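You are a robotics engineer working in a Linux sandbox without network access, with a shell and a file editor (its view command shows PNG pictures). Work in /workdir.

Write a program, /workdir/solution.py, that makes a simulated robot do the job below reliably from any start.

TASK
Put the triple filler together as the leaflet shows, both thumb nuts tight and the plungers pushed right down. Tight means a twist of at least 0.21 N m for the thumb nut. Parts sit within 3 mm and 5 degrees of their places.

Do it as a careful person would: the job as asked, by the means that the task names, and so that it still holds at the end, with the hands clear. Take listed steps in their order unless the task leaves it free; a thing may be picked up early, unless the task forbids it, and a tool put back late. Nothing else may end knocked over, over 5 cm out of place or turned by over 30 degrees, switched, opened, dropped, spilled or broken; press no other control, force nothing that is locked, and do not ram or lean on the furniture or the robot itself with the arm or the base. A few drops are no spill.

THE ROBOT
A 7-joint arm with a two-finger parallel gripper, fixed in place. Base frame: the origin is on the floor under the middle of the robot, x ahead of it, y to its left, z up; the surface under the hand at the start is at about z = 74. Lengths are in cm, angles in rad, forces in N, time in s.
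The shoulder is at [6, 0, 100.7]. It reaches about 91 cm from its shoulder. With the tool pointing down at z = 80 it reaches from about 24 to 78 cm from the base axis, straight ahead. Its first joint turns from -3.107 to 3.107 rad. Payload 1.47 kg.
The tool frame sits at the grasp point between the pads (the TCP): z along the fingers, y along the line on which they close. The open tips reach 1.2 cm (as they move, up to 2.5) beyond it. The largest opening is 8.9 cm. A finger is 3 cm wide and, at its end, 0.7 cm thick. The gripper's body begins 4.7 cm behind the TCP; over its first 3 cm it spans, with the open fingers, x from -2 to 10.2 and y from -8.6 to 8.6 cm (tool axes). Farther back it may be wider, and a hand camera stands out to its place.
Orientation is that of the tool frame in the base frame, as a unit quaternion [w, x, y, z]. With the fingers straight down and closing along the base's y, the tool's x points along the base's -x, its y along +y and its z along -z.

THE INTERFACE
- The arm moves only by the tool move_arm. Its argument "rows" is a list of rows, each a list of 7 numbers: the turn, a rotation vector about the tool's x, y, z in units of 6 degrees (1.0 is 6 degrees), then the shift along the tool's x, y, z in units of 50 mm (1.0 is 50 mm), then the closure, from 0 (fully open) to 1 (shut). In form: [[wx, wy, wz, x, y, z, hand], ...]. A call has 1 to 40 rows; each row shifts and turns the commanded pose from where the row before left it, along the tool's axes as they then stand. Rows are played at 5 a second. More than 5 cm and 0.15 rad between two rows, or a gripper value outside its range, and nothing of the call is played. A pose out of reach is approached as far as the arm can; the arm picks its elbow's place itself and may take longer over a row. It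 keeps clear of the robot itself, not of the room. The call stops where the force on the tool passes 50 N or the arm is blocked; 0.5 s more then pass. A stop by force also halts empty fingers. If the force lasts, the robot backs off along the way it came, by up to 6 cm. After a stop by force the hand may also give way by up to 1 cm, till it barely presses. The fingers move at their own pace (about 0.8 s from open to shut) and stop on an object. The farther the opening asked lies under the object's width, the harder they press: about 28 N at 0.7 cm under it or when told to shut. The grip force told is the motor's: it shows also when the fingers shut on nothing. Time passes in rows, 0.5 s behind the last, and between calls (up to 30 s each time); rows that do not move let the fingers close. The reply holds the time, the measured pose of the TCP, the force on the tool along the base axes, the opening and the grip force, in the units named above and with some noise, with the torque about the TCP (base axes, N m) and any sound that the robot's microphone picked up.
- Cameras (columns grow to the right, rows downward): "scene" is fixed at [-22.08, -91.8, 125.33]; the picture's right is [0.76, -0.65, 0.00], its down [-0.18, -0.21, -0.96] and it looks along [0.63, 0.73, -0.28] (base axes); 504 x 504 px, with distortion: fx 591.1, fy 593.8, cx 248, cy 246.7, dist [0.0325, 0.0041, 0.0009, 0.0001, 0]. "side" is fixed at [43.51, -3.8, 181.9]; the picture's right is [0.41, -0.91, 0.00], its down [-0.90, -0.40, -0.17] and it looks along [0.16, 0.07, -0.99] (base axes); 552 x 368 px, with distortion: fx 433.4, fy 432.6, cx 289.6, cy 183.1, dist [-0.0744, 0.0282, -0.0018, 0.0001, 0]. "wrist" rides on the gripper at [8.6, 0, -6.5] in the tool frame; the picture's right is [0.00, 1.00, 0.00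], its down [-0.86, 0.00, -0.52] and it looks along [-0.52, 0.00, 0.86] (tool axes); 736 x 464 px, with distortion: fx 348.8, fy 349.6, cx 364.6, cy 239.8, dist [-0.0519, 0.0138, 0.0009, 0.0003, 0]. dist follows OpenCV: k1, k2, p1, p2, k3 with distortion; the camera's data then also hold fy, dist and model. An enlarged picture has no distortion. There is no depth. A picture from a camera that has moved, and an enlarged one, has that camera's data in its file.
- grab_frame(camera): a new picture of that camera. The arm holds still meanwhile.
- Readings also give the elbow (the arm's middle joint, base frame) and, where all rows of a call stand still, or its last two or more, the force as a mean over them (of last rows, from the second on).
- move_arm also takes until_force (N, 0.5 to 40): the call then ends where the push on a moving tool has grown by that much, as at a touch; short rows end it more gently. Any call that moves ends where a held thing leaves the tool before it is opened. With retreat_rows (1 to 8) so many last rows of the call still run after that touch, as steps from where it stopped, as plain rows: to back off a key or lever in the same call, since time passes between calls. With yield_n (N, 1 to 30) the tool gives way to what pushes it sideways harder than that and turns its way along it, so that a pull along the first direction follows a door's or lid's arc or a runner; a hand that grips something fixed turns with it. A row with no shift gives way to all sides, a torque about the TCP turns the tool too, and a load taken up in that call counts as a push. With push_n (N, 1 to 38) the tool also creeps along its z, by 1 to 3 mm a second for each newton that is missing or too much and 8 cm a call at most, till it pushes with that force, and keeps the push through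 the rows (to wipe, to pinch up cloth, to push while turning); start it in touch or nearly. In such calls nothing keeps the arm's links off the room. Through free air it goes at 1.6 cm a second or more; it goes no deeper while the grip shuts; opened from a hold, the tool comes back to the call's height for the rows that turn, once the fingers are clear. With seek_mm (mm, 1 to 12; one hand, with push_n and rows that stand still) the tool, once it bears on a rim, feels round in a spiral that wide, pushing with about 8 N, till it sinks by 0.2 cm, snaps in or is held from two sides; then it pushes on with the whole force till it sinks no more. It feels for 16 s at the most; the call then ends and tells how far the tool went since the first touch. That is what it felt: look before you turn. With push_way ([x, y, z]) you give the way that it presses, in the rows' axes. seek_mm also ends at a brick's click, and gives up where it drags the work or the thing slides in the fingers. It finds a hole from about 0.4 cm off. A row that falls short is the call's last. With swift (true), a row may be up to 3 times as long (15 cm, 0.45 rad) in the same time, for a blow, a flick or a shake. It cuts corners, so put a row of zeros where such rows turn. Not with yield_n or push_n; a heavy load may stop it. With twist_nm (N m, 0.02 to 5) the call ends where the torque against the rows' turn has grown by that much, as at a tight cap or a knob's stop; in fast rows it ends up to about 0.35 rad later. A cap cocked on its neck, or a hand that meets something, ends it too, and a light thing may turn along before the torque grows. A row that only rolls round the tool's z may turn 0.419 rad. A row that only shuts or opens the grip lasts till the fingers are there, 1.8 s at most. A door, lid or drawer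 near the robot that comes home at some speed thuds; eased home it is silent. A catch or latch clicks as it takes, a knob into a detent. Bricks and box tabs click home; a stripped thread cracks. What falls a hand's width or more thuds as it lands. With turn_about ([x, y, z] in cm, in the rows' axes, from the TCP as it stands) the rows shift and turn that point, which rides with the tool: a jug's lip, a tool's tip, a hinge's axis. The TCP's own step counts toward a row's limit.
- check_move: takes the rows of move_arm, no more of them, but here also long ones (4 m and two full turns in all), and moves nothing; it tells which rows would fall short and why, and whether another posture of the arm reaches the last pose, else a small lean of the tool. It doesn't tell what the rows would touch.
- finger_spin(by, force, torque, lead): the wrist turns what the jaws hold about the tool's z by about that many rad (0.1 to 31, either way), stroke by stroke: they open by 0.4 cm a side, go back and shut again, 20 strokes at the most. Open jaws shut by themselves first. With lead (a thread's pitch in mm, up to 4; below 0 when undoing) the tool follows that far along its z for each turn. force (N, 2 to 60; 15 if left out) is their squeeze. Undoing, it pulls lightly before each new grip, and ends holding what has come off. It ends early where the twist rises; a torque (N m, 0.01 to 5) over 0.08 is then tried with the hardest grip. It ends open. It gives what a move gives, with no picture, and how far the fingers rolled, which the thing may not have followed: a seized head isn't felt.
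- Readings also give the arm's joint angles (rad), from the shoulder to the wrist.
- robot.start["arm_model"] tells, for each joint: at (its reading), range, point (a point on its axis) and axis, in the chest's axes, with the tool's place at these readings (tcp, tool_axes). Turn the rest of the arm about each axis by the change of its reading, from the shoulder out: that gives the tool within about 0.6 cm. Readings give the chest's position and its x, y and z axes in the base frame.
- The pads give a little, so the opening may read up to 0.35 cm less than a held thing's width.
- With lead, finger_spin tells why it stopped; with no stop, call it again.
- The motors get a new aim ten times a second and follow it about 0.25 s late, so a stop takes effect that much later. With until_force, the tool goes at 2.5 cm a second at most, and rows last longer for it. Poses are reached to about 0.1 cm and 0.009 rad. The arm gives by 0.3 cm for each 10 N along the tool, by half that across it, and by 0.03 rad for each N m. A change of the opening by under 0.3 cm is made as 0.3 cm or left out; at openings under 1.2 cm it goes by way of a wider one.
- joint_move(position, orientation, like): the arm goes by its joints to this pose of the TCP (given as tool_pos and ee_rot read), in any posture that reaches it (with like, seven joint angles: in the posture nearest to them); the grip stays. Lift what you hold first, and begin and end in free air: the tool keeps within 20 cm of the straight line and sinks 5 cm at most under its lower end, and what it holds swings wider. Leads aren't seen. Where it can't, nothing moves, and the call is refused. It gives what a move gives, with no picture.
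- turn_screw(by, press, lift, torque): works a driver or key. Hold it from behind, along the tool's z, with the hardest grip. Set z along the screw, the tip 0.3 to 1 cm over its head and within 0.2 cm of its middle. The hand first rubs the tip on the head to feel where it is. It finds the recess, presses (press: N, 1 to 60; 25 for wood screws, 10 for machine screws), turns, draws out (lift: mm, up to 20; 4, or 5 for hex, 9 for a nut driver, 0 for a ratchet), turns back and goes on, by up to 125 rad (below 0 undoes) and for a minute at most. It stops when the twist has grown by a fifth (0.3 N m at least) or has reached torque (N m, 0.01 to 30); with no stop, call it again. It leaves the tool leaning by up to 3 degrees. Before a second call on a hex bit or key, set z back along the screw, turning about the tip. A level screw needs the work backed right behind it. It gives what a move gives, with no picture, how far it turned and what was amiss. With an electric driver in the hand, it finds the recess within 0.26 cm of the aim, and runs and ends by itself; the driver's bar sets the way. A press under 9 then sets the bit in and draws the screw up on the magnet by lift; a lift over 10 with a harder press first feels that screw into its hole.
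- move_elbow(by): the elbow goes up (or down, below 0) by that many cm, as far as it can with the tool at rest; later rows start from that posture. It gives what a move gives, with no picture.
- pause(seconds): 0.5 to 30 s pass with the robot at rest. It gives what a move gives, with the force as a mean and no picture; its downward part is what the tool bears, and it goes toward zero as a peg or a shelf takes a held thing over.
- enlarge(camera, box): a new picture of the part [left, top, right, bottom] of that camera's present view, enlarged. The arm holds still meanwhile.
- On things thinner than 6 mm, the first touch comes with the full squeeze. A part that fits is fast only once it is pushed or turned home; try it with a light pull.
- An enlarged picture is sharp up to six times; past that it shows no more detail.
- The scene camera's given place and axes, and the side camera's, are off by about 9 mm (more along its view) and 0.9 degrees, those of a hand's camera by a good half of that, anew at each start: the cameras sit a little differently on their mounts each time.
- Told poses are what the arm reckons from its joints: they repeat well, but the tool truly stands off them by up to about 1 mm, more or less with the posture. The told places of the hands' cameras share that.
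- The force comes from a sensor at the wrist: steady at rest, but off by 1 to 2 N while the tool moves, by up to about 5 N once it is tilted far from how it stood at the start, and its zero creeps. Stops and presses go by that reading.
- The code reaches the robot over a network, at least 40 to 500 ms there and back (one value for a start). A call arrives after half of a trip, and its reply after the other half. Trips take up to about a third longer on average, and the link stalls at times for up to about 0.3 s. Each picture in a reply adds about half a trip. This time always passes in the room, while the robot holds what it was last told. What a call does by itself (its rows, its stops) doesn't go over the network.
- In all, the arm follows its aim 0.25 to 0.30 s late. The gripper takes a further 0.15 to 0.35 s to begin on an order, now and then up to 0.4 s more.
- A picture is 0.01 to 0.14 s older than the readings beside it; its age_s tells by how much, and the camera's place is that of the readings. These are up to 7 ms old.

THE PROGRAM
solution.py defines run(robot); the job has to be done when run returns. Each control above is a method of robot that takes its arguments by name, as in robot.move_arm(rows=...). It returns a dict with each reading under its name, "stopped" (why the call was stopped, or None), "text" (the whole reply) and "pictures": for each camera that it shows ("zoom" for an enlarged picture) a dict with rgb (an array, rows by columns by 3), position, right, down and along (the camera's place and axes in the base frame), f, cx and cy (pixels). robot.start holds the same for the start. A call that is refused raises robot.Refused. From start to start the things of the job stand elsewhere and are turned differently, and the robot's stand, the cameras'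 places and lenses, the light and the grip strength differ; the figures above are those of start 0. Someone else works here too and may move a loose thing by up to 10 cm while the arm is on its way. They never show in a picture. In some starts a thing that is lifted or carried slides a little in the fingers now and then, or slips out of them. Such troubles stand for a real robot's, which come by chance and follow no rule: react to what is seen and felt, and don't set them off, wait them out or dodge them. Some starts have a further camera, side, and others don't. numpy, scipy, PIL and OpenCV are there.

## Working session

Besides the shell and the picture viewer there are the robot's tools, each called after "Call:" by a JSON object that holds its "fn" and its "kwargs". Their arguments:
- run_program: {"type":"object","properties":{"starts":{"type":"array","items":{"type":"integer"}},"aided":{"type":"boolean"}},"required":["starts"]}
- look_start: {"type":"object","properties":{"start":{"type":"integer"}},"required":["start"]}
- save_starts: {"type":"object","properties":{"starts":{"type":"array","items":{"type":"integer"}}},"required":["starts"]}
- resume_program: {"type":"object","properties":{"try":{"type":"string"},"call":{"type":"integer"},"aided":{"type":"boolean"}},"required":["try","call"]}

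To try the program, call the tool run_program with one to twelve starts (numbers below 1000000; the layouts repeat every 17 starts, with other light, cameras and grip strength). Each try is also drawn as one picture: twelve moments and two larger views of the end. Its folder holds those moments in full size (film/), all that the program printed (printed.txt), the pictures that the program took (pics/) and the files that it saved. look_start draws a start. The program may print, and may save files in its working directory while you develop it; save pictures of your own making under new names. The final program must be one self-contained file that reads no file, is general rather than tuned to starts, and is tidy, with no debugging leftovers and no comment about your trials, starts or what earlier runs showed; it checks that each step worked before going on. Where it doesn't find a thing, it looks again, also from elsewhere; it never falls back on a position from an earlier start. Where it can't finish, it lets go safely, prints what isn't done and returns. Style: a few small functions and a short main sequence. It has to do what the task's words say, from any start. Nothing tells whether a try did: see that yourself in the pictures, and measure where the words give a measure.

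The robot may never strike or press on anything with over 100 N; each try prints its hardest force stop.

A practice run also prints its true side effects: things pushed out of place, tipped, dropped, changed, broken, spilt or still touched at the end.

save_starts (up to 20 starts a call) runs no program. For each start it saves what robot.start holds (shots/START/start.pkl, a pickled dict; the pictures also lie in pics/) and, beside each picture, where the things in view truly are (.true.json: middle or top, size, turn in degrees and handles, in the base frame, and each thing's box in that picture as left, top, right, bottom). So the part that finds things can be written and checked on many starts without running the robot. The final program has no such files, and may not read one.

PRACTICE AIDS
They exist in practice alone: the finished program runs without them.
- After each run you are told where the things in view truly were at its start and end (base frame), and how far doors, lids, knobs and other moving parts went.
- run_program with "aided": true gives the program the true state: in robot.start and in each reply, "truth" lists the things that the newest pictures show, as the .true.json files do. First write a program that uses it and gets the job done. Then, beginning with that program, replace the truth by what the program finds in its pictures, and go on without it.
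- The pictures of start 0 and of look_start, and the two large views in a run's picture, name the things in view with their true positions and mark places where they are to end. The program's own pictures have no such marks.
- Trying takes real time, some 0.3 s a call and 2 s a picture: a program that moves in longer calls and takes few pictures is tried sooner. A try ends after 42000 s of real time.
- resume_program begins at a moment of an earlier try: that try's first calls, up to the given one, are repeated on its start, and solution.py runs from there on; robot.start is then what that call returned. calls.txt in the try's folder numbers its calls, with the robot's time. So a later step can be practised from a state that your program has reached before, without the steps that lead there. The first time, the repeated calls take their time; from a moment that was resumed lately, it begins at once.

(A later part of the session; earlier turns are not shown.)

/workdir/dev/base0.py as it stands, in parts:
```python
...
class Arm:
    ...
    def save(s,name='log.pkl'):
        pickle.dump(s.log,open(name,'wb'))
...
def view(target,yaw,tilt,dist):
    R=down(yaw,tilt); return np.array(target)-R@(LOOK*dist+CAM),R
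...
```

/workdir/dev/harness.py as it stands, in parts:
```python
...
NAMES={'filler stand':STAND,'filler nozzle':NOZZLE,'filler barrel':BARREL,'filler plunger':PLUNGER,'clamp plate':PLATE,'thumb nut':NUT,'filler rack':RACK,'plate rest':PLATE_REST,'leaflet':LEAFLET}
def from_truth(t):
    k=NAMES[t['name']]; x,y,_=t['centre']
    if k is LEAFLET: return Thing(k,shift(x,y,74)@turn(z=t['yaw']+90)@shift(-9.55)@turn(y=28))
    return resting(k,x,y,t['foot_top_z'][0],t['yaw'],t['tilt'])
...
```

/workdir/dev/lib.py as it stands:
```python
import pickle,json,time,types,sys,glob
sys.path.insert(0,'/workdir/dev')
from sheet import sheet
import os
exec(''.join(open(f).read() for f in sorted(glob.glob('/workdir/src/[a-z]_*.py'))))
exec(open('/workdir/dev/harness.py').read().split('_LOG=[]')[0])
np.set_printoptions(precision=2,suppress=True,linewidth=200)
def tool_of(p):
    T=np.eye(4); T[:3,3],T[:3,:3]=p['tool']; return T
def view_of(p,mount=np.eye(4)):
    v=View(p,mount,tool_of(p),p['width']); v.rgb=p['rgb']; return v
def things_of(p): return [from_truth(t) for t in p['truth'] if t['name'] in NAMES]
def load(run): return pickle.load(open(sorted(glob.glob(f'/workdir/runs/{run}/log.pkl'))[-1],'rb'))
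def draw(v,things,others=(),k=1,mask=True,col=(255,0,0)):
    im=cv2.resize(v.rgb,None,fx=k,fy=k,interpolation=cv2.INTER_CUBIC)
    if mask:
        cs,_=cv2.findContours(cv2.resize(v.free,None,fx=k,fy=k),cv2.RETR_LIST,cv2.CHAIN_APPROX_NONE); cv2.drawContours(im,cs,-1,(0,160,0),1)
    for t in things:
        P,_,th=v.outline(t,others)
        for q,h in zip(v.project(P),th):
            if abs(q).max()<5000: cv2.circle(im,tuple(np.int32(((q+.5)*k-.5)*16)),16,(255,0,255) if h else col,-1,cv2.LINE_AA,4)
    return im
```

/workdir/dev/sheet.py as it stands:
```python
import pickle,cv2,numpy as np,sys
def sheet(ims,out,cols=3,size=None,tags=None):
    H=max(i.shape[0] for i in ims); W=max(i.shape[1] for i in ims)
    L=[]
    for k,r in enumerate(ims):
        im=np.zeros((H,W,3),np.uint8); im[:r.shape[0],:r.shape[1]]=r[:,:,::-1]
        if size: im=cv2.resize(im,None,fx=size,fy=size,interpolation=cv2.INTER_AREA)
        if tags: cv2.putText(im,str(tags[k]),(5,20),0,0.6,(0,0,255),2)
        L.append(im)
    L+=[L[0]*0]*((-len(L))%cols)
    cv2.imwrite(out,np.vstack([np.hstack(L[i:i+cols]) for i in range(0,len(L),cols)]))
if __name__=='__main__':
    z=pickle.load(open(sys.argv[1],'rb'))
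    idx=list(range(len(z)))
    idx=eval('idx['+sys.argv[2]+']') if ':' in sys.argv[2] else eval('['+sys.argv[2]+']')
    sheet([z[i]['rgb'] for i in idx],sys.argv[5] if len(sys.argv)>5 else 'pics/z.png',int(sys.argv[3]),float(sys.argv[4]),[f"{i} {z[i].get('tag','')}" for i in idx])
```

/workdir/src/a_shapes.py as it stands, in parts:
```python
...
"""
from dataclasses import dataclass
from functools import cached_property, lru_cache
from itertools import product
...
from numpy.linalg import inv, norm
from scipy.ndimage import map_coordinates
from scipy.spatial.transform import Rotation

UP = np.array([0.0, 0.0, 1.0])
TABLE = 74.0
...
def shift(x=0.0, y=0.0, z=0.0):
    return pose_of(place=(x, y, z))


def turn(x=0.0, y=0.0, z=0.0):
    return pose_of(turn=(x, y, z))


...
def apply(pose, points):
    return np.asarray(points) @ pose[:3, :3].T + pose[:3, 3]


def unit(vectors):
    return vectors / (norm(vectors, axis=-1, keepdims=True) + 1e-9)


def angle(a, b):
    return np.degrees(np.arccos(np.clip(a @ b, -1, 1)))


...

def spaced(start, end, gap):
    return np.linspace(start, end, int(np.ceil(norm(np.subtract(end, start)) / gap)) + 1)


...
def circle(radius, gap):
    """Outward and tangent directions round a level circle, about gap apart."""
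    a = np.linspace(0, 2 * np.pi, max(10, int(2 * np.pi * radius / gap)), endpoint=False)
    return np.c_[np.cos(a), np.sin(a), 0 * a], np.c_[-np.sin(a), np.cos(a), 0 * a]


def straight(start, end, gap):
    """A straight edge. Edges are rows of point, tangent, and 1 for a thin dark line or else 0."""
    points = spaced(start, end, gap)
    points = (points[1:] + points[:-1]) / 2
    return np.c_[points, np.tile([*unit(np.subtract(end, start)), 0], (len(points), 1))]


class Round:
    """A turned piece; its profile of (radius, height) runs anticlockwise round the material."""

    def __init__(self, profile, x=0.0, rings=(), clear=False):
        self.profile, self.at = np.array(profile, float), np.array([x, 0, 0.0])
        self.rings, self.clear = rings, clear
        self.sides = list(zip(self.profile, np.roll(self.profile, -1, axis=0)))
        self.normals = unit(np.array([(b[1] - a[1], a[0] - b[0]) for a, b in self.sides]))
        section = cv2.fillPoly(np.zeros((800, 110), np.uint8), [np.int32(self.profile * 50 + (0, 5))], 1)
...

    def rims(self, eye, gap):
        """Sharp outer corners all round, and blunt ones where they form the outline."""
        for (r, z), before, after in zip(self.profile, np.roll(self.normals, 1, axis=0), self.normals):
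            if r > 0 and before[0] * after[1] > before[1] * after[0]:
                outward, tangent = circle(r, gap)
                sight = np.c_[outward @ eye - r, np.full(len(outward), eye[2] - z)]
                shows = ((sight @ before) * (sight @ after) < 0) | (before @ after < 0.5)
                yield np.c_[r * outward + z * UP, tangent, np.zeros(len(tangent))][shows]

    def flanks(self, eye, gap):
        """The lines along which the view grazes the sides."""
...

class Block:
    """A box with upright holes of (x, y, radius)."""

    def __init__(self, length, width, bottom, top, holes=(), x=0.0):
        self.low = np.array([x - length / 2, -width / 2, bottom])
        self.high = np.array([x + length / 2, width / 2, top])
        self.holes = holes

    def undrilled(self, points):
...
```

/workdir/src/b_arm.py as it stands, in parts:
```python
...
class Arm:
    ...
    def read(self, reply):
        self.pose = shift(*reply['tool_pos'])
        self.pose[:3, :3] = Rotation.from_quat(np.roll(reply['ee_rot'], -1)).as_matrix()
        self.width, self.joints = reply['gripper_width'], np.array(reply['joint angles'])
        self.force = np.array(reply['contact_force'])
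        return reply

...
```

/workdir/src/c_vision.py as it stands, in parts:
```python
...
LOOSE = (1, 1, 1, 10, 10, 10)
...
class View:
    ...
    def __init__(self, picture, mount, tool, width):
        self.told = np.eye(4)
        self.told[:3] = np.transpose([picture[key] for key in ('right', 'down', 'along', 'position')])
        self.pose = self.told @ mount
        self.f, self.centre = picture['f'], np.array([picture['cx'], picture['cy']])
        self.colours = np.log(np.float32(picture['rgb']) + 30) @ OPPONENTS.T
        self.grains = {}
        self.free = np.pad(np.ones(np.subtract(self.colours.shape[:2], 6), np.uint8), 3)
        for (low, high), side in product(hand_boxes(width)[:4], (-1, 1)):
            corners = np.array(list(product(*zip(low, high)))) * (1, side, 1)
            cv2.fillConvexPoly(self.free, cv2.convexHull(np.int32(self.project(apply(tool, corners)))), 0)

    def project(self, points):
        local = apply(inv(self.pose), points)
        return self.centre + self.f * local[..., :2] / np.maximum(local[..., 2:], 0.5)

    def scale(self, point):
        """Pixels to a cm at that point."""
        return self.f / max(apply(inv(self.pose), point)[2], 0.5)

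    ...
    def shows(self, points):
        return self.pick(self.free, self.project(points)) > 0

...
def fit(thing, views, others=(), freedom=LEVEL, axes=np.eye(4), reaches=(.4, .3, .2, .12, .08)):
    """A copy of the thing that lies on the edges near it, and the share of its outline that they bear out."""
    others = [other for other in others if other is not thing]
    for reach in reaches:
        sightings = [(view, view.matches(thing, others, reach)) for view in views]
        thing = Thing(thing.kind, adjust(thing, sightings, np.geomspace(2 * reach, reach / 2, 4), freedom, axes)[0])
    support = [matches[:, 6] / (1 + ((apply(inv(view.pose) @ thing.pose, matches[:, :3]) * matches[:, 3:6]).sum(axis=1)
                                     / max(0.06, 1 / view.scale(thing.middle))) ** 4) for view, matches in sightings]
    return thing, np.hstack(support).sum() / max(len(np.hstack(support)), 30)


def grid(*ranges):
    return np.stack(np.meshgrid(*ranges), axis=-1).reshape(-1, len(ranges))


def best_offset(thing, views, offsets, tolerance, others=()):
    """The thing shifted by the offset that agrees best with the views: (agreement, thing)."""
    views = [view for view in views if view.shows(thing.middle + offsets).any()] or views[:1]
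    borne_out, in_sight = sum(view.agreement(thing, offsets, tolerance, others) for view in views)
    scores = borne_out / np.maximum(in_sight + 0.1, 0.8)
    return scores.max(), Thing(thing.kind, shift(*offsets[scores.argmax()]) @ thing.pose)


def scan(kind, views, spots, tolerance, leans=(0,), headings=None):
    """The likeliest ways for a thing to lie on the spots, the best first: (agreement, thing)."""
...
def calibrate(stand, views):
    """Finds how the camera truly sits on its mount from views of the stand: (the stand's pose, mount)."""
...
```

View /workdir/pics/z.png

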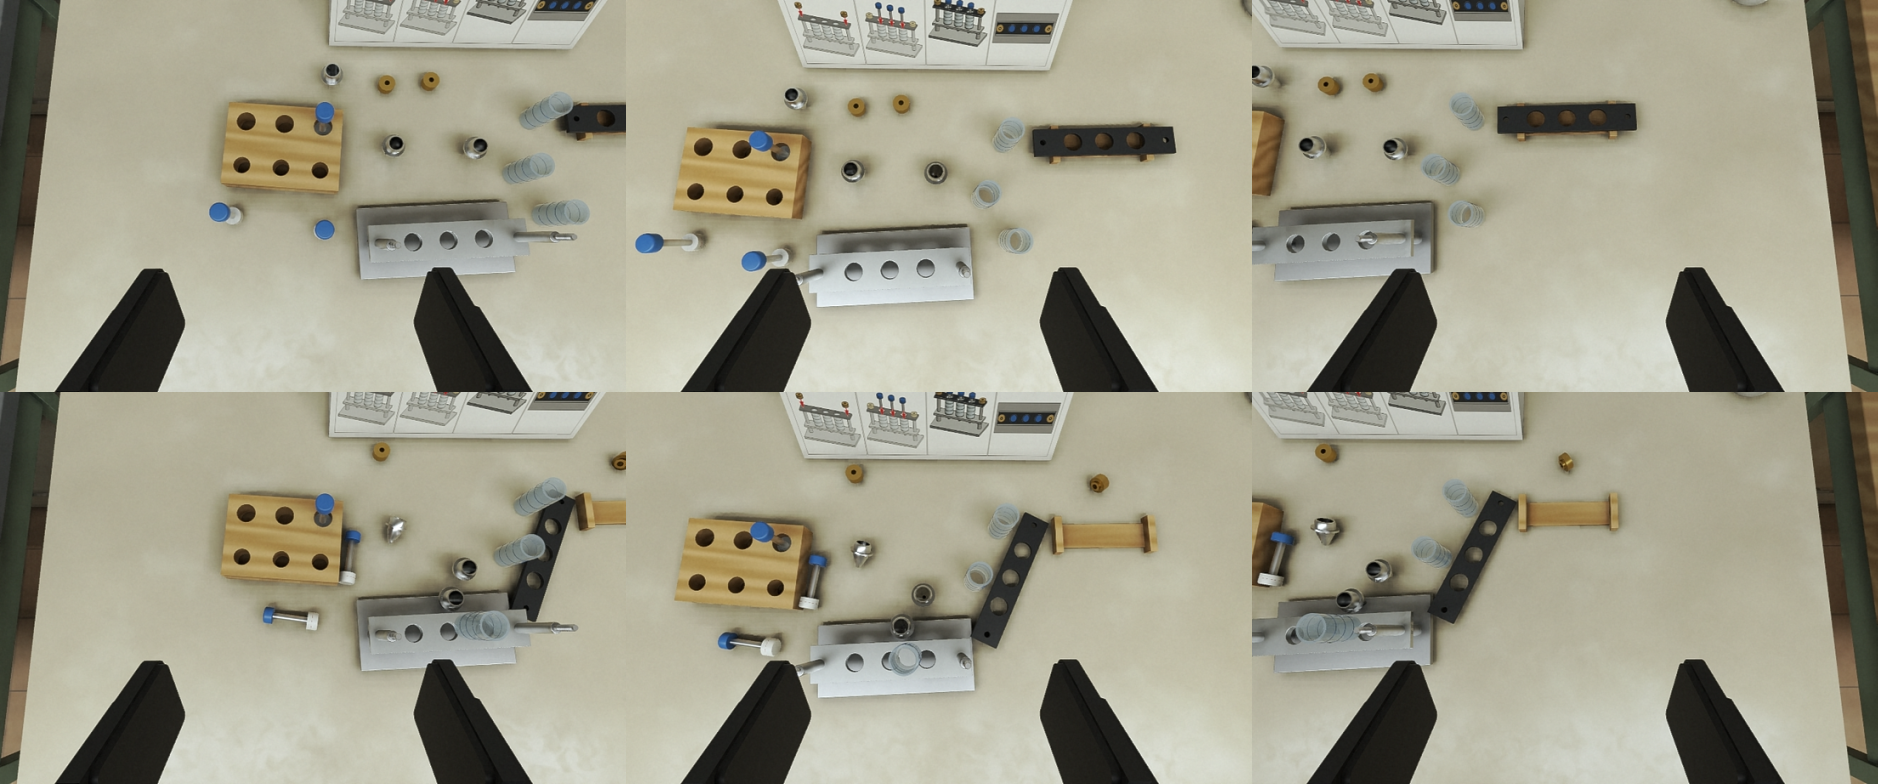

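```bash
cd /workdir && python3 - <<'E'
import re
s=open('src/a_shapes.py').read()
s=s.replace("from dataclasses import dataclass\n","import re\nfrom copy import copy\nfrom dataclasses import dataclass, replace\n").replace("from scipy.ndimage import map_coordinates\n","")
s=s.replace('''def spaced(start, end, gap):
    return np.linspace(start, end, int(np.ceil(norm(np.subtract(end, start)) / gap)) + 1)
''','''def heading_of(vector):
    return np.degrees(np.arctan2(vector[1], vector[0]))


def spaced(start, end, gap):
    return np.linspace(start, end, int(np.ceil(norm(np.subtract(end, start)) / gap)) + 1)


def grid(*ranges):
    return np.stack(np.meshgrid(*ranges), axis=-1).reshape(-1, len(ranges))
''')
a=s.index('class Round:'); b=s.index('    def rims(self')
s=s[:a]+'''class Piece:
    """A simple solid, set off from the origin of the thing that it is part of."""
    offset, clear = np.zeros(3), False

    def at(self, x, z=0.0):
        piece = copy(self)
        piece.offset = self.offset + (x, 0, z)
        return piece


class Round(Piece):
    """A turned piece; its profile of (radius, height) runs anticlockwise round the material."""

    def __init__(self, profile, rings=(), clear=False):
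        profile, self.rings, self.clear = np.array(profile, float), rings, clear
        self.sides = list(zip(profile, np.roll(profile, -1, axis=0)))
        self.normals = unit(np.array([(b[1] - a[1], a[0] - b[0]) for a, b in self.sides]))
        section = cv2.fillPoly(np.zeros((800, 110), np.uint8), [np.int32(profile * 50 + (0, 5))], 1)
        self.section = cv2.erode(section, np.ones((5, 5))) > 0

    def contains(self, points):
        column = np.minimum(np.hypot(points[..., 0], points[..., 1]) * 50, 109).astype(int)
        row = np.clip(points[..., 2] * 50 + 5, 0, 799).astype(int)
        return self.section[row, column]

    def surface(self, gap):
        return np.vstack([r * circle(r, gap)[0] + z * UP for a, b in self.sides for r, z in spaced(a, b, gap)[1:]])

    def edges(self, eye, gap):
        found = [*self.rims(eye, gap), *self.flanks(eye, gap)]
        for r, z in self.rings:
            outward, tangent = circle(r, gap)
            found.append(np.c_[r * outward + z * UP, tangent, np.ones(len(tangent))])
        return np.vstack(found)

'''+s[b:]
a=s.index('class Block:'); 
s=s[:a]+'''class Block(Piece):
    """A box with upright holes of (x, y, radius)."""

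    def __init__(self, length, width, height, holes=()):
        self.low, self.high = np.array([[-length / 2, -width / 2, 0], [length / 2, width / 2, height]])
        self.holes = holes

    def undrilled(self, points):
        solid = np.ones(points.shape[:-1], bool)
        for x, y, radius in self.holes:
            solid &= np.hypot(points[..., 0] - x, points[..., 1] - y) > radius + 0.04
        return solid

    def contains(self, points):
        within = ((points > self.low + 0.04) & (points < self.high - 0.04)).all(axis=-1)
        within[within] = self.undrilled(points[within])
        return within

    def surface(self, gap):
        points = grid(*(spaced(a, b, gap) for a, b in zip(self.low, self.high)))
        return points[((points == self.low) | (points == self.high)).any(axis=1) & self.undrilled(points)]

    def edges(self, eye, gap):
        corners = grid(*zip(self.low, self.high))
        found = [straight(corners[i], corners[i | bit], gap) for i in range(8) for bit in (1, 2, 4) if not i & bit]
        for (x, y, radius), z in product(self.holes, (0, self.high[2])):
            outward, tangent = circle(radius, gap / 2)
            found.append(np.c_[radius * outward + (x, y, z), tangent, np.zeros(len(tangent))])
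        return np.vstack(found)


@dataclass(eq=False)
class Kind:
    """A kind of thing. Its origin is the middle of its foot as it stands the right way up."""
    name: str
    pieces: list
    count: int = 1
    plain: float = 0.6          # the share of its outline that shows as edges in a picture
    rests: tuple = (0,)         # leans at which it can lie on a level top
    grips: tuple = ()           # (height, width) where the pads may hold it, the best first
    reversible: bool = False    # both ends are alike

    @cached_property
    def is_round(self):
        return isinstance(self.pieces[0], Round)

    @cached_property
    def surface(self):
        return np.vstack([piece.surface(0.45) + piece.offset for piece in self.pieces])

    @cached_property
    def height(self):
        return self.surface[:, 2].max()

    @cached_property
    def radius(self):
        return norm(self.surface - self.height / 2 * UP, axis=1).max()

    def contains(self, points):
        return np.any([piece.contains(points - piece.offset) for piece in self.pieces], axis=0)

    def hides(self, points, eye):
        """Which points (own frame) the material hides from the eye."""
        rays = unit(eye - points)
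        nearest = ((self.height / 2 * UP - points) * rays).sum(axis=1, keepdims=True)
        steps = np.maximum(nearest - self.radius, 0.15) + np.arange(0, min(2 * self.radius, 22), 0.25)
        samples = points[:, None] + rays[:, None] * np.minimum(steps, norm(eye - points, axis=1)[:, None])[..., None]
        hidden = np.zeros(len(points), bool)
        for piece in self.pieces:
            if not piece.clear:
                hidden[~hidden] = piece.contains(samples[~hidden] - piece.offset).any(axis=1)
        return hidden

    @lru_cache(4096)
    def outline(self, eye, gap):
        """The edges that show from the eye, all in its own frame."""
        edges = np.vstack([piece.edges(eye - piece.offset, gap) + [*piece.offset, 0, 0, 0, 0] for piece in self.pieces])
        return edges[~self.hides(edges[:, :3], eye)]


@dataclass(eq=False)
class Thing:
    kind: Kind
    pose: np.ndarray

    @property
    def middle(self):
        return apply(self.pose, self.kind.height / 2 * UP)

    @property
    def surface(self):
        return apply(self.pose, self.kind.surface)

    @property
    def lean(self):
        return angle(self.pose[:3, 2], UP)

    @property
    def heading(self):
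        return heading_of(self.pose[:3, 2 if self.kind.is_round else 0])

    def moved(self, by):
        return Thing(self.kind, by @ self.pose)

    def overlaps(self, other):
        distance = norm(self.middle - other.middle)
        if self.kind.is_round and other.kind.is_round and distance < 2.4:
            return True
        return (distance < self.kind.radius + other.kind.radius
                and other.kind.contains(apply(inv(other.pose), self.surface + 0.15 * UP)).mean() > 0.1)


def resting(kind, x, y, z, heading=0.0, lean=0.0):
    """A thing that lies on a level top at height z, with its middle over x, y."""
    pose = turn(z=heading) @ turn(y=lean) @ shift(z=-kind.height / 2)
    return Thing(kind, shift(x, y, z - (kind.surface @ pose[2, :3]).min() - pose[2, 3]) @ pose)


# ---------------------------------------------------------------- the filler and what stands round it

HOLES, POSTS = (-5.0, 0.0, 5.0), (-9.85, 9.85)
RACK_HOLES = grid((-6, 0, 6), (-3.5, 3.5), (0.6,))
POST = Round([(0, 1.2), (.85, 1.2), (.85, 5), (.7, 5), (.7, 11.8), (.4, 11.8), (.4, 13.6), (.34, 14.1), (0, 14.1)])

STAND = Kind('stand', [Block(24, 11, 1.2), Block(22.4, 5.2, .8, [(x, 0, 1.27) for x in HOLES]).at(0, 4.8),
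                       *map(POST.at, POSTS)], plain=0.5)
RACK = Kind('rack', [Block(18, 13, 3.4, [(x, y, 1.55) for x, y, _ in RACK_HOLES])])
PLATE_REST = Kind('plate rest', [Block(14, 3, .4), *map(Block(1.2, 6, 1.6).at, (-7.5, 7.5))])
LEAFLET = Kind('leaflet', [Block(.2, 42, 30)], rests=(28,))
NOZZLE = Kind('nozzle', [Round([(.29, 0), (.4, 0), (1.2, 2.2), (1.2, 2.6), (1.8, 2.6), (1.8, 2.9), (1.35, 2.9),
                                (1.35, 3.8), (1.18, 4.1), (1.03, 4.1), (1.03, 2.2)])],
              count=3, rests=(0, 62, 117, 180), grips=((2.75, 3.6),))
BARREL = Kind('barrel', [Round([(1.4, 0), (1.8, 0), (1.8, 6), (1.4, 6)], [(1.81, z) for z in (1.5, 3, 4.5)], clear=True)],
              count=3, plain=0.42, rests=(0, 90), grips=((3.6, 3.6),), reversible=True)
PLATE = Kind('clamp plate', [Block(22.4, 4.4, .6, [(x, 0, 1.45) for x in HOLES] + [(x, 0, .47) for x in POSTS])],
             grips=((0.1, 4.4), (1.15, 4.4)), reversible=True)
NUT = Kind('thumb nut', [Round([(.43, 0), (1.05, 0), (1.05, .4), (1.37, .4), (1.37, 1.5), (.43, 1.5)])],
           count=2, rests=(0, 90, 180), grips=((1.35, 2.75), (.75, 2.75)))
PLUNGER = Kind('plunger', [Round([(0, 0), (1.15, 0), (1.35, .3), (1.35, 1.4), (.5, 1.4), (.5, 7), (1.15, 7), (1.3, 7.15),
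                                  (1.3, 8.2), (1.24, 8.34), (1.1, 8.4), (0, 8.4)])],
               count=3, rests=(0, 90, 180), grips=((7.6, 2.6), (.7, 2.7)))


@dataclass(frozen=True)
class Seat:
    """Where a part belongs along the stand. The heights are those of its foot."""
    kind: Kind
    x: float
    mouth: float        # where it begins to go in
    let_go: float       # where the hand lets go of it
    home: float


NOZZLE_SEATS = [Seat(NOZZLE, x, 5.6, 4.4, 3.0) for x in HOLES]
BARREL_SEATS = [Seat(BARREL, x, 7.1, 5.9, 5.9) for x in HOLES]
PLATE_SEAT = Seat(PLATE, 0.0, 14.1, 11.9, 11.9)
NUT_SEATS = [Seat(NUT, x, 14.1, 13.2, 12.5) for x in POSTS]
PLUNGER_SEATS = [Seat(PLUNGER, x, 12.5, 7.1, 7.1) for x in HOLES]
SEATS = [*NOZZLE_SEATS, *BARREL_SEATS, PLATE_SEAT, *NUT_SEATS, *PLUNGER_SEATS]


'''
open('src/a_shapes.py','w').write(s)
v=open('src/c_vision.py').read()
v=v.replace('''def grid(*ranges):
    return np.stack(np.meshgrid(*ranges), axis=-1).reshape(-1, len(ranges))


''','')
v=v.replace("corners = np.array(list(product(*zip(low, high)))) * (1, side, 1)","corners = grid(*zip(low, high)) * (1, side, 1)")
v=v.replace('''    others = [other for other in others if other is not thing]
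    for reach in reaches:''','''    others = [other for other in others if other is not thing]
    views = [view for view in views if view.shows(thing.surface).any()] or views[:1]
    for reach in reaches:''')
open('src/c_vision.py','w').write(v)
E
cat > dev/t7.py <<'E'
# calibrate the drop-test runs and list supports of true things in the 2x tiles
from lib import *
for s in eval(sys.argv[1]):
    L=load(f'010_start{s}')
    if not os.path.exists(f'/workdir/dev/mount{s}.npy'):
        V=[view_of(p) for p in L[:6]]
        F=scan(STAND,V[:3],grid(np.arange(36,84,.7),np.arange(-40,40,.7),[TABLE]),.7)
        st,q=fit(F[0][1],V[:3],reaches=(1,.7,.5,.3)); pose,M=calibrate(st,V); np.save(f'/workdir/dev/mount{s}.npy',np.array([M,pose]))
    M,pose=np.load(f'/workdir/dev/mount{s}.npy')
    P=L[-15:]; V=[view_of(p,M) for i,p in enumerate(P) if i%5]; W=[view_of(p,M) for p in P[::5]]
    TT={(t['name'],tuple(np.round(t['centre']))):t for p in P[::5] for t in p['truth'] if t['name'] in NAMES}
    T=[from_truth(t) for t in TT.values()]; out=[]
    for t,tt in zip(T,TT.values()):
        O=[o for o in T if o is not t and o.lean<5]
        z=tt['foot_top_z'][0]
        if t.kind.is_round:
            lean=min(t.kind.rests,key=lambda r:abs(r-min(t.lean,180-t.lean if t.kind.reversible else 999)))
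            F=scan(t.kind,V,grid(t.middle[0]+np.arange(-1.5,1.6,.3),t.middle[1]+np.arange(-1.5,1.6,.3),[z]),.3,(lean,))
        else: F=[best_offset(t,V,grid(np.arange(-3,3.1,.3),np.arange(-3,3.1,.3),[0]),.3)]
        if not F: out.append('%s BLANK'%t.kind.name); continue
        u,q=fit(F[0][1],V,O); w,q2=fit(u,V,O,LOOSE)
        out.append('%s(%d,z%.1f) a%.2f q%.2f/%.2f w%.2f d%.1f'%(t.kind.name[-5:],tt['tilt'],z-74,F[0][0],q,q2,fit(u,W,O)[1],norm(u.middle-t.middle)))
    print(s,'; '.join(sorted(out)),flush=True)
E
cd dev; (python3 t7.py 17,20,22 & python3 t7.py 25,28,32; wait)
```

```text
Traceback (most recent call last):
  File "/workdir/dev/t7.py", line 7, in <module>
    F=scan(STAND,V[:3],grid(np.arange(36,84,.7),np.arange(-40,40,.7),[TABLE]),.7)
  File "<string>", line 651, in scan
  File "<string>", line 636, in best_offset
  File "<string>", line 636, in <genexpr>
  File "<string>", line 562, in agreement
  File "<string>", line 547, in outline
  File "<string>", line 221, in outline
  File "<string>", line 118, in edges
  File "<string>", line 126, in rims
AttributeError: 'Round' object has no attribute 'profile'
Traceback (most recent call last):
  File "/workdir/dev/t7.py", line 7, in <module>
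    F=scan(STAND,V[:3],grid(np.arange(36,84,.7),np.arange(-40,40,.7),[TABLE]),.7)
  File "<string>", line 651, in scan
  File "<string>", line 636, in best_offset
  File "<string>", line 636, in <genexpr>
  File "<string>", line 562, in agreement
  File "<string>", line 547, in outline
  File "<string>", line 221, in outline
  File "<string>", line 118, in edges
  File "<string>", line 126, in rims
AttributeError: 'Round' object has no attribute 'profile'
```

```bash
cd /workdir && sed -i 's/for (r, z), before, after in zip(self.profile, /for ((r, z), _), before, after in zip(self.sides, /' src/a_shapes.py && cd dev && export OMP_NUM_THREADS=1 OPENBLAS_NUM_THREADS=1 && time (python3 t7.py 17,20,22 & python3 t7.py 25,28,32; wait)
```

```text
25  rest(0,z0.0) a0.68 q0.43/0.46 w0.42 d0.5; arrel(0,z0.0) a0.53 q0.44/0.44 w0.33 d0.1; arrel(0,z0.0) a0.56 q0.42/0.42 w0.33 d0.2; arrel(90,z-0.7) a0.38 q0.27/0.39 w0.24 d0.1; b nut(0,z0.0) a0.73 q0.59/0.68 w0.61 d0.1; b nut(48,z-0.7) a0.40 q0.27/0.31 w0.26 d1.1; ozzle(0,z0.0) a0.73 q0.59/0.62 w0.56 d0.1; ozzle(62,z-1.7) a0.36 q0.22/0.28 w0.24 d0.5; ozzle(62,z-1.8) a0.30 q0.11/0.15 w0.17 d0.5; plate(17,z0.0) a0.41 q0.17/0.24 w0.24 d1.0; rack(0,z0.0) a0.78 q0.36/0.37 w0.44 d0.2; stand(0,z0.0) a0.71 q0.59/0.60 w0.62 d0.1; unger(0,z0.0) a0.75 q0.62/0.62 w0.63 d0.2; unger(90,z-0.2) a0.61 q0.37/0.52 w0.41 d0.1; unger(90,z-0.3) a0.59 q0.49/0.55 w0.47 d0.1
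17  rest(0,z0.0) a0.71 q0.39/0.44 w0.49 d0.2; arrel(0,z0.0) a0.57 q0.45/0.45 w0.37 d0.1; arrel(0,z0.0) a0.62 q0.50/0.50 w0.38 d0.1; arrel(0,z5.6) a0.56 q0.47/0.50 w0.42 d0.1; b nut(0,z0.0) a0.87 q0.64/0.63 w0.75 d0.1; b nut(90,z-0.5) a0.62 q0.32/0.51 w0.45 d0.5; ozzle(0,z0.0) a0.84 q0.66/0.68 w0.66 d0.0; ozzle(0,z1.3) a0.70 q0.63/0.66 w0.57 d0.1; ozzle(62,z-1.8) a0.28 q0.16/0.15 w0.21 d1.9; plate(5,z0.0) a0.71 q0.36/0.61 w0.50 d0.0; rack(0,z0.0) a0.73 q0.34/0.35 w0.47 d0.1; stand(0,z0.0) a0.65 q0.57/0.59 w0.58 d0.0; unger(0,z0.6) a0.55 q0.67/0.68 w0.60 d0.1; unger(90,z-0.3) a0.65 q0.45/0.64 w0.41 d0.1; unger(90,z-0.6) a0.62 q0.39/0.58 w0.49 d0.2
28  rest(0,z0.0) a0.71 q0.41/0.42 w0.46 d0.1; arrel(0,z0.0) a0.61 q0.43/0.45 w0.32 d0.1; arrel(0,z0.0) a0.66 q0.44/0.46 w0.33 d0.0; arrel(90,z-0.7) a0.41 q0.17/0.17 w0.17 d1.5; b nut(0,z0.0) a0.18 q0.11/0.13 w0.11 d1.5; b nut(90,z-0.5) a0.24 q0.18/0.24 w0.19 d0.1; ozzle(0,z0.0) a0.62 q0.66/0.65 w0.53 d0.1; ozzle(0,z3.0) a0.68 q0.60/0.61 w0.53 d0.1; ozzle(180,z0.0) a0.69 q0.56/0.57 w0.57 d0.1; plate(171,z0.0) a0.35 q0.16/0.18 w0.21 d0.2; rack(0,z0.0) a0.74 q0.32/0.33 w0.42 d0.1; stand(0,z0.0) a0.67 q0.58/0.58 w0.57 d0.1; unger(0,z0.6) a0.49 q0.60/0.59 w0.56 d0.1; unger(90,z-0.3) a0.59 q0.33/0.44 w0.35 d0.0; unger(90,z-0.5) a0.00 q0.00/0.00 w0.00 d2.1
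20  rest(0,z0.0) a0.61 q0.33/0.33 w0.35 d0.0; arrel(0,z0.0) a0.68 q0.45/0.45 w0.33 d0.1; arrel(0,z0.0) a0.71 q0.47/0.47 w0.34 d0.1; arrel(0,z5.6) a0.47 q0.34/0.35 w0.27 d0.1; b nut(0,z0.0) a0.87 q0.65/0.66 w0.72 d0.1; b nut(90,z-0.5) a0.42 q0.31/0.31 w0.31 d0.4; ozzle(0,z0.0) a0.80 q0.54/0.55 w0.56 d0.0; ozzle(0,z3.0) a0.56 q0.50/0.50 w0.46 d0.1; ozzle(85,z4.0) a0.25 q0.17/0.19 w0.25 d1.8; plate(73,z2.0) a0.78 q0.61/0.65 w0.61 d0.1; rack(0,z0.0) a0.74 q0.31/0.31 w0.38 d0.0; stand(0,z0.0) a0.50 q0.46/0.46 w0.44 d0.0; unger(0,z0.6) a0.47 q0.54/0.55 w0.52 d0.0; unger(0,z1.3) a0.66 q0.50/0.50 w0.56 d0.1; unger(6,z5.3) a0.53 q0.20/0.35 w0.28 d0.4
32  rest(0,z0.0) a0.68 q0.43/0.45 w0.51 d0.1; arrel(0,z0.0) a0.60 q0.47/0.48 w0.38 d0.1; arrel(0,z0.0) a0.63 q0.50/0.49 w0.39 d0.1; arrel(0,z0.0) a0.68 q0.54/0.54 w0.46 d0.1; b nut(0,z0.0) a0.82 q0.65/0.71 w0.73 d0.1; b nut(133,z-0.4) a0.37 q0.15/0.20 w0.19 d0.2; ozzle(0,z0.0) a0.77 q0.70/0.73 w0.70 d0.0; ozzle(0,z0.0) a0.81 q0.67/0.71 w0.67 d0.1; ozzle(0,z3.0) a0.77 q0.63/0.67 w0.60 d0.1; plate(19,z0.0) a0.35 q0.20/0.23 w0.24 d0.4; rack(0,z0.0) a0.77 q0.36/0.36 w0.47 d0.1; stand(0,z0.0) a0.72 q0.55/0.57 w0.57 d0.0; unger(0,z0.0) a0.68 q0.63/0.63 w0.63 d0.1; unger(0,z0.0) a0.71 q0.66/0.67 w0.62 d0.1; unger(0,z0.6) a0.52 q0.64/0.69 w0.60 d0.1
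22  rest(0,z0.0) a0.65 q0.35/0.37 w0.39 d0.1; arrel(0,z0.0) a0.58 q0.37/0.38 w0.25 d0.1; arrel(0,z0.0) a0.74 q0.40/0.40 w0.30 d0.1; arrel(90,z-0.7) a0.13 q0.05/0.05 w0.07 d1.7; b nut(169,z-0.1) a0.72 q0.30/0.49 w0.38 d0.2; b nut(90,z-0.5) a0.69 q0.37/0.51 w0.48 d0.6; ozzle(0,z3.0) a0.74 q0.54/0.55 w0.54 d0.1; ozzle(117,z-0.6) a0.37 q0.23/0.28 w0.30 d0.5; ozzle(62,z-1.3) a0.28 q0.12/0.15 w0.16 d1.2; plate(7,z0.0) a0.77 q0.57/0.60 w0.59 d0.1; rack(0,z0.0) a0.82 q0.31/0.31 w0.34 d0.0; stand(0,z0.0) a0.66 q0.54/0.55 w0.57 d0.1; unger(0,z0.0) a0.71 q0.55/0.58 w0.62 d0.1; unger(90,z-0.5) a0.59 q0.30/0.51 w0.36 d0.1; unger(90,z-0.6) a0.56 q0.27/0.46 w0.37 d0.1
real	0m38.421s
user	1m8.444s
sys	0m0.621s
```

```bash
cd /workdir && cat > dev/t8.py <<'E'
from lib import *
ims=[];tags=[]
for s in (17,20,22,25,28,32):
    L=load(f'010_start{s}'); M,pose=np.load(f'/workdir/dev/mount{s}.npy')
    P=L[-15:]; V=[view_of(p,M) for i,p in enumerate(P) if i%5]
    TT={(t['name'],tuple(np.round(t['centre']))):t for p in P[::5] for t in p['truth'] if t['name'] in NAMES}
    T=[from_truth(t) for t in TT.values()]
    for t,tt in zip(T,TT.values()):
        c=np.array(tt['centre'])
        if tt['tilt']<3 and c[0]<84 or t.kind is LEAFLET: continue
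        vs=[v for v in V if v.shows(c)]
        if not vs: print(s,'unseen',tt); continue
        v=max(vs,key=lambda v:min(60,*v.project(c),*(np.array([736,461])-v.project(c)))-norm(v.pose[:3,3]-c)*.3)
        h=int(v.scale(c)*max(4,t.kind.radius*1.2))
        ims.append(cv2.resize(cv2.getRectSubPix(v.rgb,(2*h,2*h),tuple(map(float,v.project(c)))),(240,240),interpolation=cv2.INTER_CUBIC)); tags.append('%d %s %d z%.1f'%(s,t.kind.name[-4:],tt['tilt'],c[2]-74))
sheet(ims,'/workdir/pics/z.png',8,None,tags)
E
cd dev; python3 t8.py
```

```text
28 unseen {'name': 'filler plunger', 'centre': [27.6, 3.2, 75.3], 'size': [2.7, 2.7, 8.4], 'yaw': -141.0, 'tilt': 90, 'foot_top_z': [73.5, 77.2]}
```

View /workdir/pics/z.png

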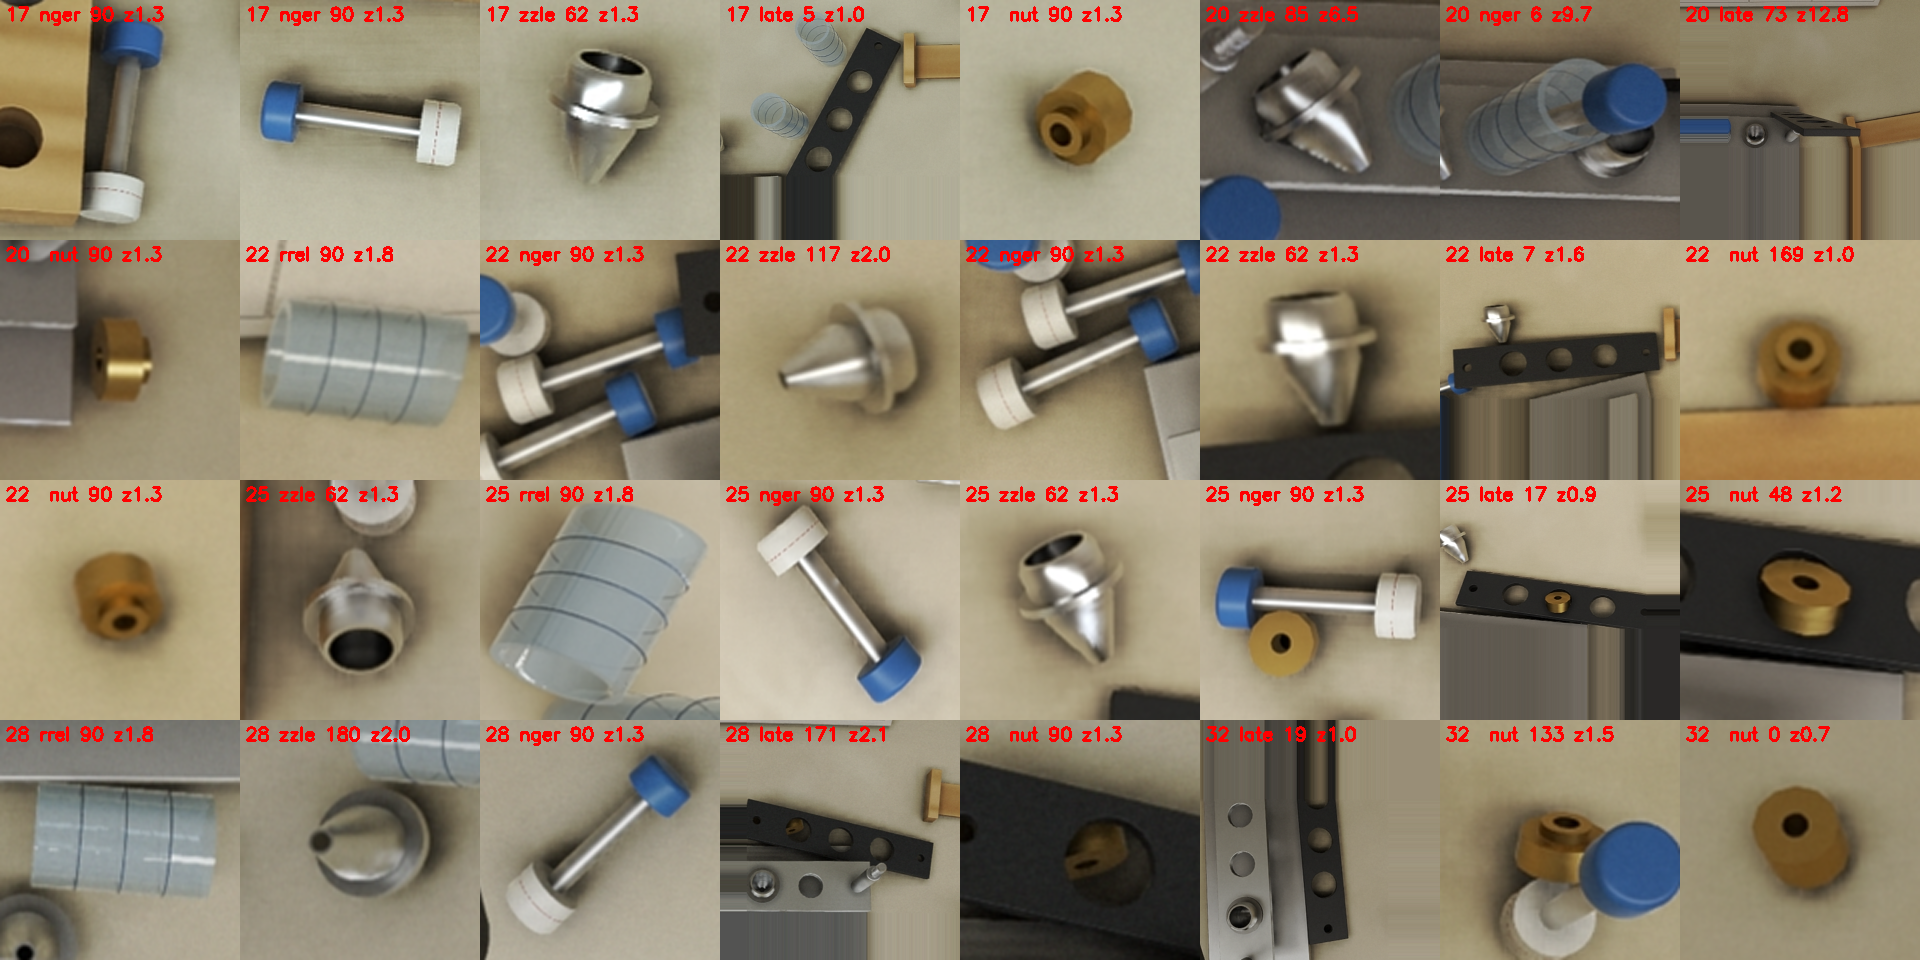

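```bash
cd /workdir && cat > dev/t9.py <<'E'
# tune shape parameters by support
from lib import *
def mk(name,p):
    if name=='nut': return Kind('n',[Round([(p[0],0),(p[1],0),(p[1],p[2]),(p[3],p[2]),(p[3],p[4]),(p[0],p[4])])])
    if name=='rack': return Kind('r',[Block(p[0],p[1],p[2],[(x*p[3],y*p[4],p[5]) for x in (-1,0,1) for y in (-1,1)])])
    if name=='rest': return Kind('r',[Block(p[0],p[1],p[2]),*map(Block(p[3],p[4],p[5]).at,(-p[6],p[6]))])
name=sys.argv[1]; K={'nut':NUT,'rack':RACK,'rest':PLATE_REST}[name]
p=np.array({'nut':[.43,.75,.4,1.37,1.5],'rack':[18,13,3.4,6,3.5,1.55],'rest':[14,3,.4,1.2,6,1.6,7.5]}[name])
I=[]
for s in (17,22,32) if name!='nut' else (17,20,22):
    L=load(f'010_start{s}'); M,pose=np.load(f'/workdir/dev/mount{s}.npy')
    P=L[-15:]; V=[view_of(p_,M) for i,p_ in enumerate(P) if i%5]
    for v in V: v.smoothed=lru_cache(99)(v.smoothed); v.smoothed=(lambda f:lambda b:f(round(b,1)))(v.smoothed)
    TT={(t['name'],tuple(np.round(t['centre']))):t for p_ in P[::5] for t in p_['truth'] if NAMES.get(t['name']) is K}
    for tt in TT.values():
        c=tt['centre']; k=mk(name,p)
        if name=='nut':
            if tt['tilt'] not in (0,90): continue
            t=scan(k,V,grid(c[0]+np.arange(-.3,.4,.15),c[1]+np.arange(-.3,.4,.15),[74]),.15,(tt['tilt'],))[0][1]
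        else: t=from_truth(tt)
        I.append((fit(Thing(k,t.pose),V)[0],V))
def score(p):
    k=mk(name,p); return np.mean([fit(Thing(k,t.pose),V,freedom=LOOSE if name=='nut' else LEVEL,reaches=(.25,.12,.08))[1] for t,V in I])
best=score(p); print(best)
for step in (.3,.15,.07,.035) if name!='nut' else (.1,.05,.025):
    for i in range(len(p)):
        for sg in (1,-1):
            while True:
                q=p.copy(); q[i]+=sg*step; sc=score(q)
                if sc<=best+.001: break
                p,best=q,sc
    print(name,step,p,'%.3f'%best,flush=True)
ims=[]
for t,V in I:
    t=fit(Thing(mk(name,p),t.pose),V,freedom=LOOSE)[0]; c=t.middle
    v=max([v for v in V if v.shows(c)],key=lambda v:min(130,*v.project(c),*(np.array([736,461])-v.project(c)))-norm(v.pose[:3,3]-c)*.3)
    k=5 if name=='nut' else 2; h=int(v.scale(c)*t.kind.radius*1.2*k)
    ims.append(cv2.resize(cv2.getRectSubPix(draw(v,[t],k=k),(2*h,2*h),tuple(map(float,v.project(c)*k))),(450,450)))
sheet(ims[:4],f'/workdir/pics/{name}.png',4)
E
cd dev; export OMP_NUM_THREADS=1 OPENBLAS_NUM_THREADS=1; time (python3 t9.py nut & (python3 t9.py rack; python3 t9.py rest); wait); python3 -c "
import cv2,numpy as np
cv2.imwrite('/workdir/pics/z.png',np.vstack([cv2.imread(f'/workdir/pics/{n}.png') for n in ('nut','rack','rest')]))"
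```

```text
0.6097541430979478
nut 0.1 [0.43 0.85 0.4  1.37 1.5 ] 0.622
nut 0.05 [0.38 0.8  0.4  1.37 1.5 ] 0.630
0.3288978451533011
rack 0.3 [18.3  13.    3.4   6.    3.5   1.25] 0.404
nut 0.025 [0.38 0.8  0.38 1.35 1.5 ] 0.636
rack 0.15 [18.45 13.    3.4   6.    3.5   1.25] 0.418
rack 0.07 [18.45 13.    3.4   6.    3.5   1.25] 0.418
rack 0.035 [18.45 13.    3.4   6.    3.5   1.25] 0.418
0.3981128253482213
rest 0.3 [13.7  3.9  0.4  1.2  6.   1.6  7.5] 0.640
rest 0.15 [13.85  3.9   0.4   1.2   6.    1.6   7.5 ] 0.647
rest 0.07 [13.85  3.97  0.4   1.2   5.93  1.53  7.5 ] 0.672
rest 0.035 [13.85  3.93  0.44  1.17  5.93  1.53  7.5 ] 0.684
real	0m28.696s
user	0m34.054s
sys	0m1.110s
```

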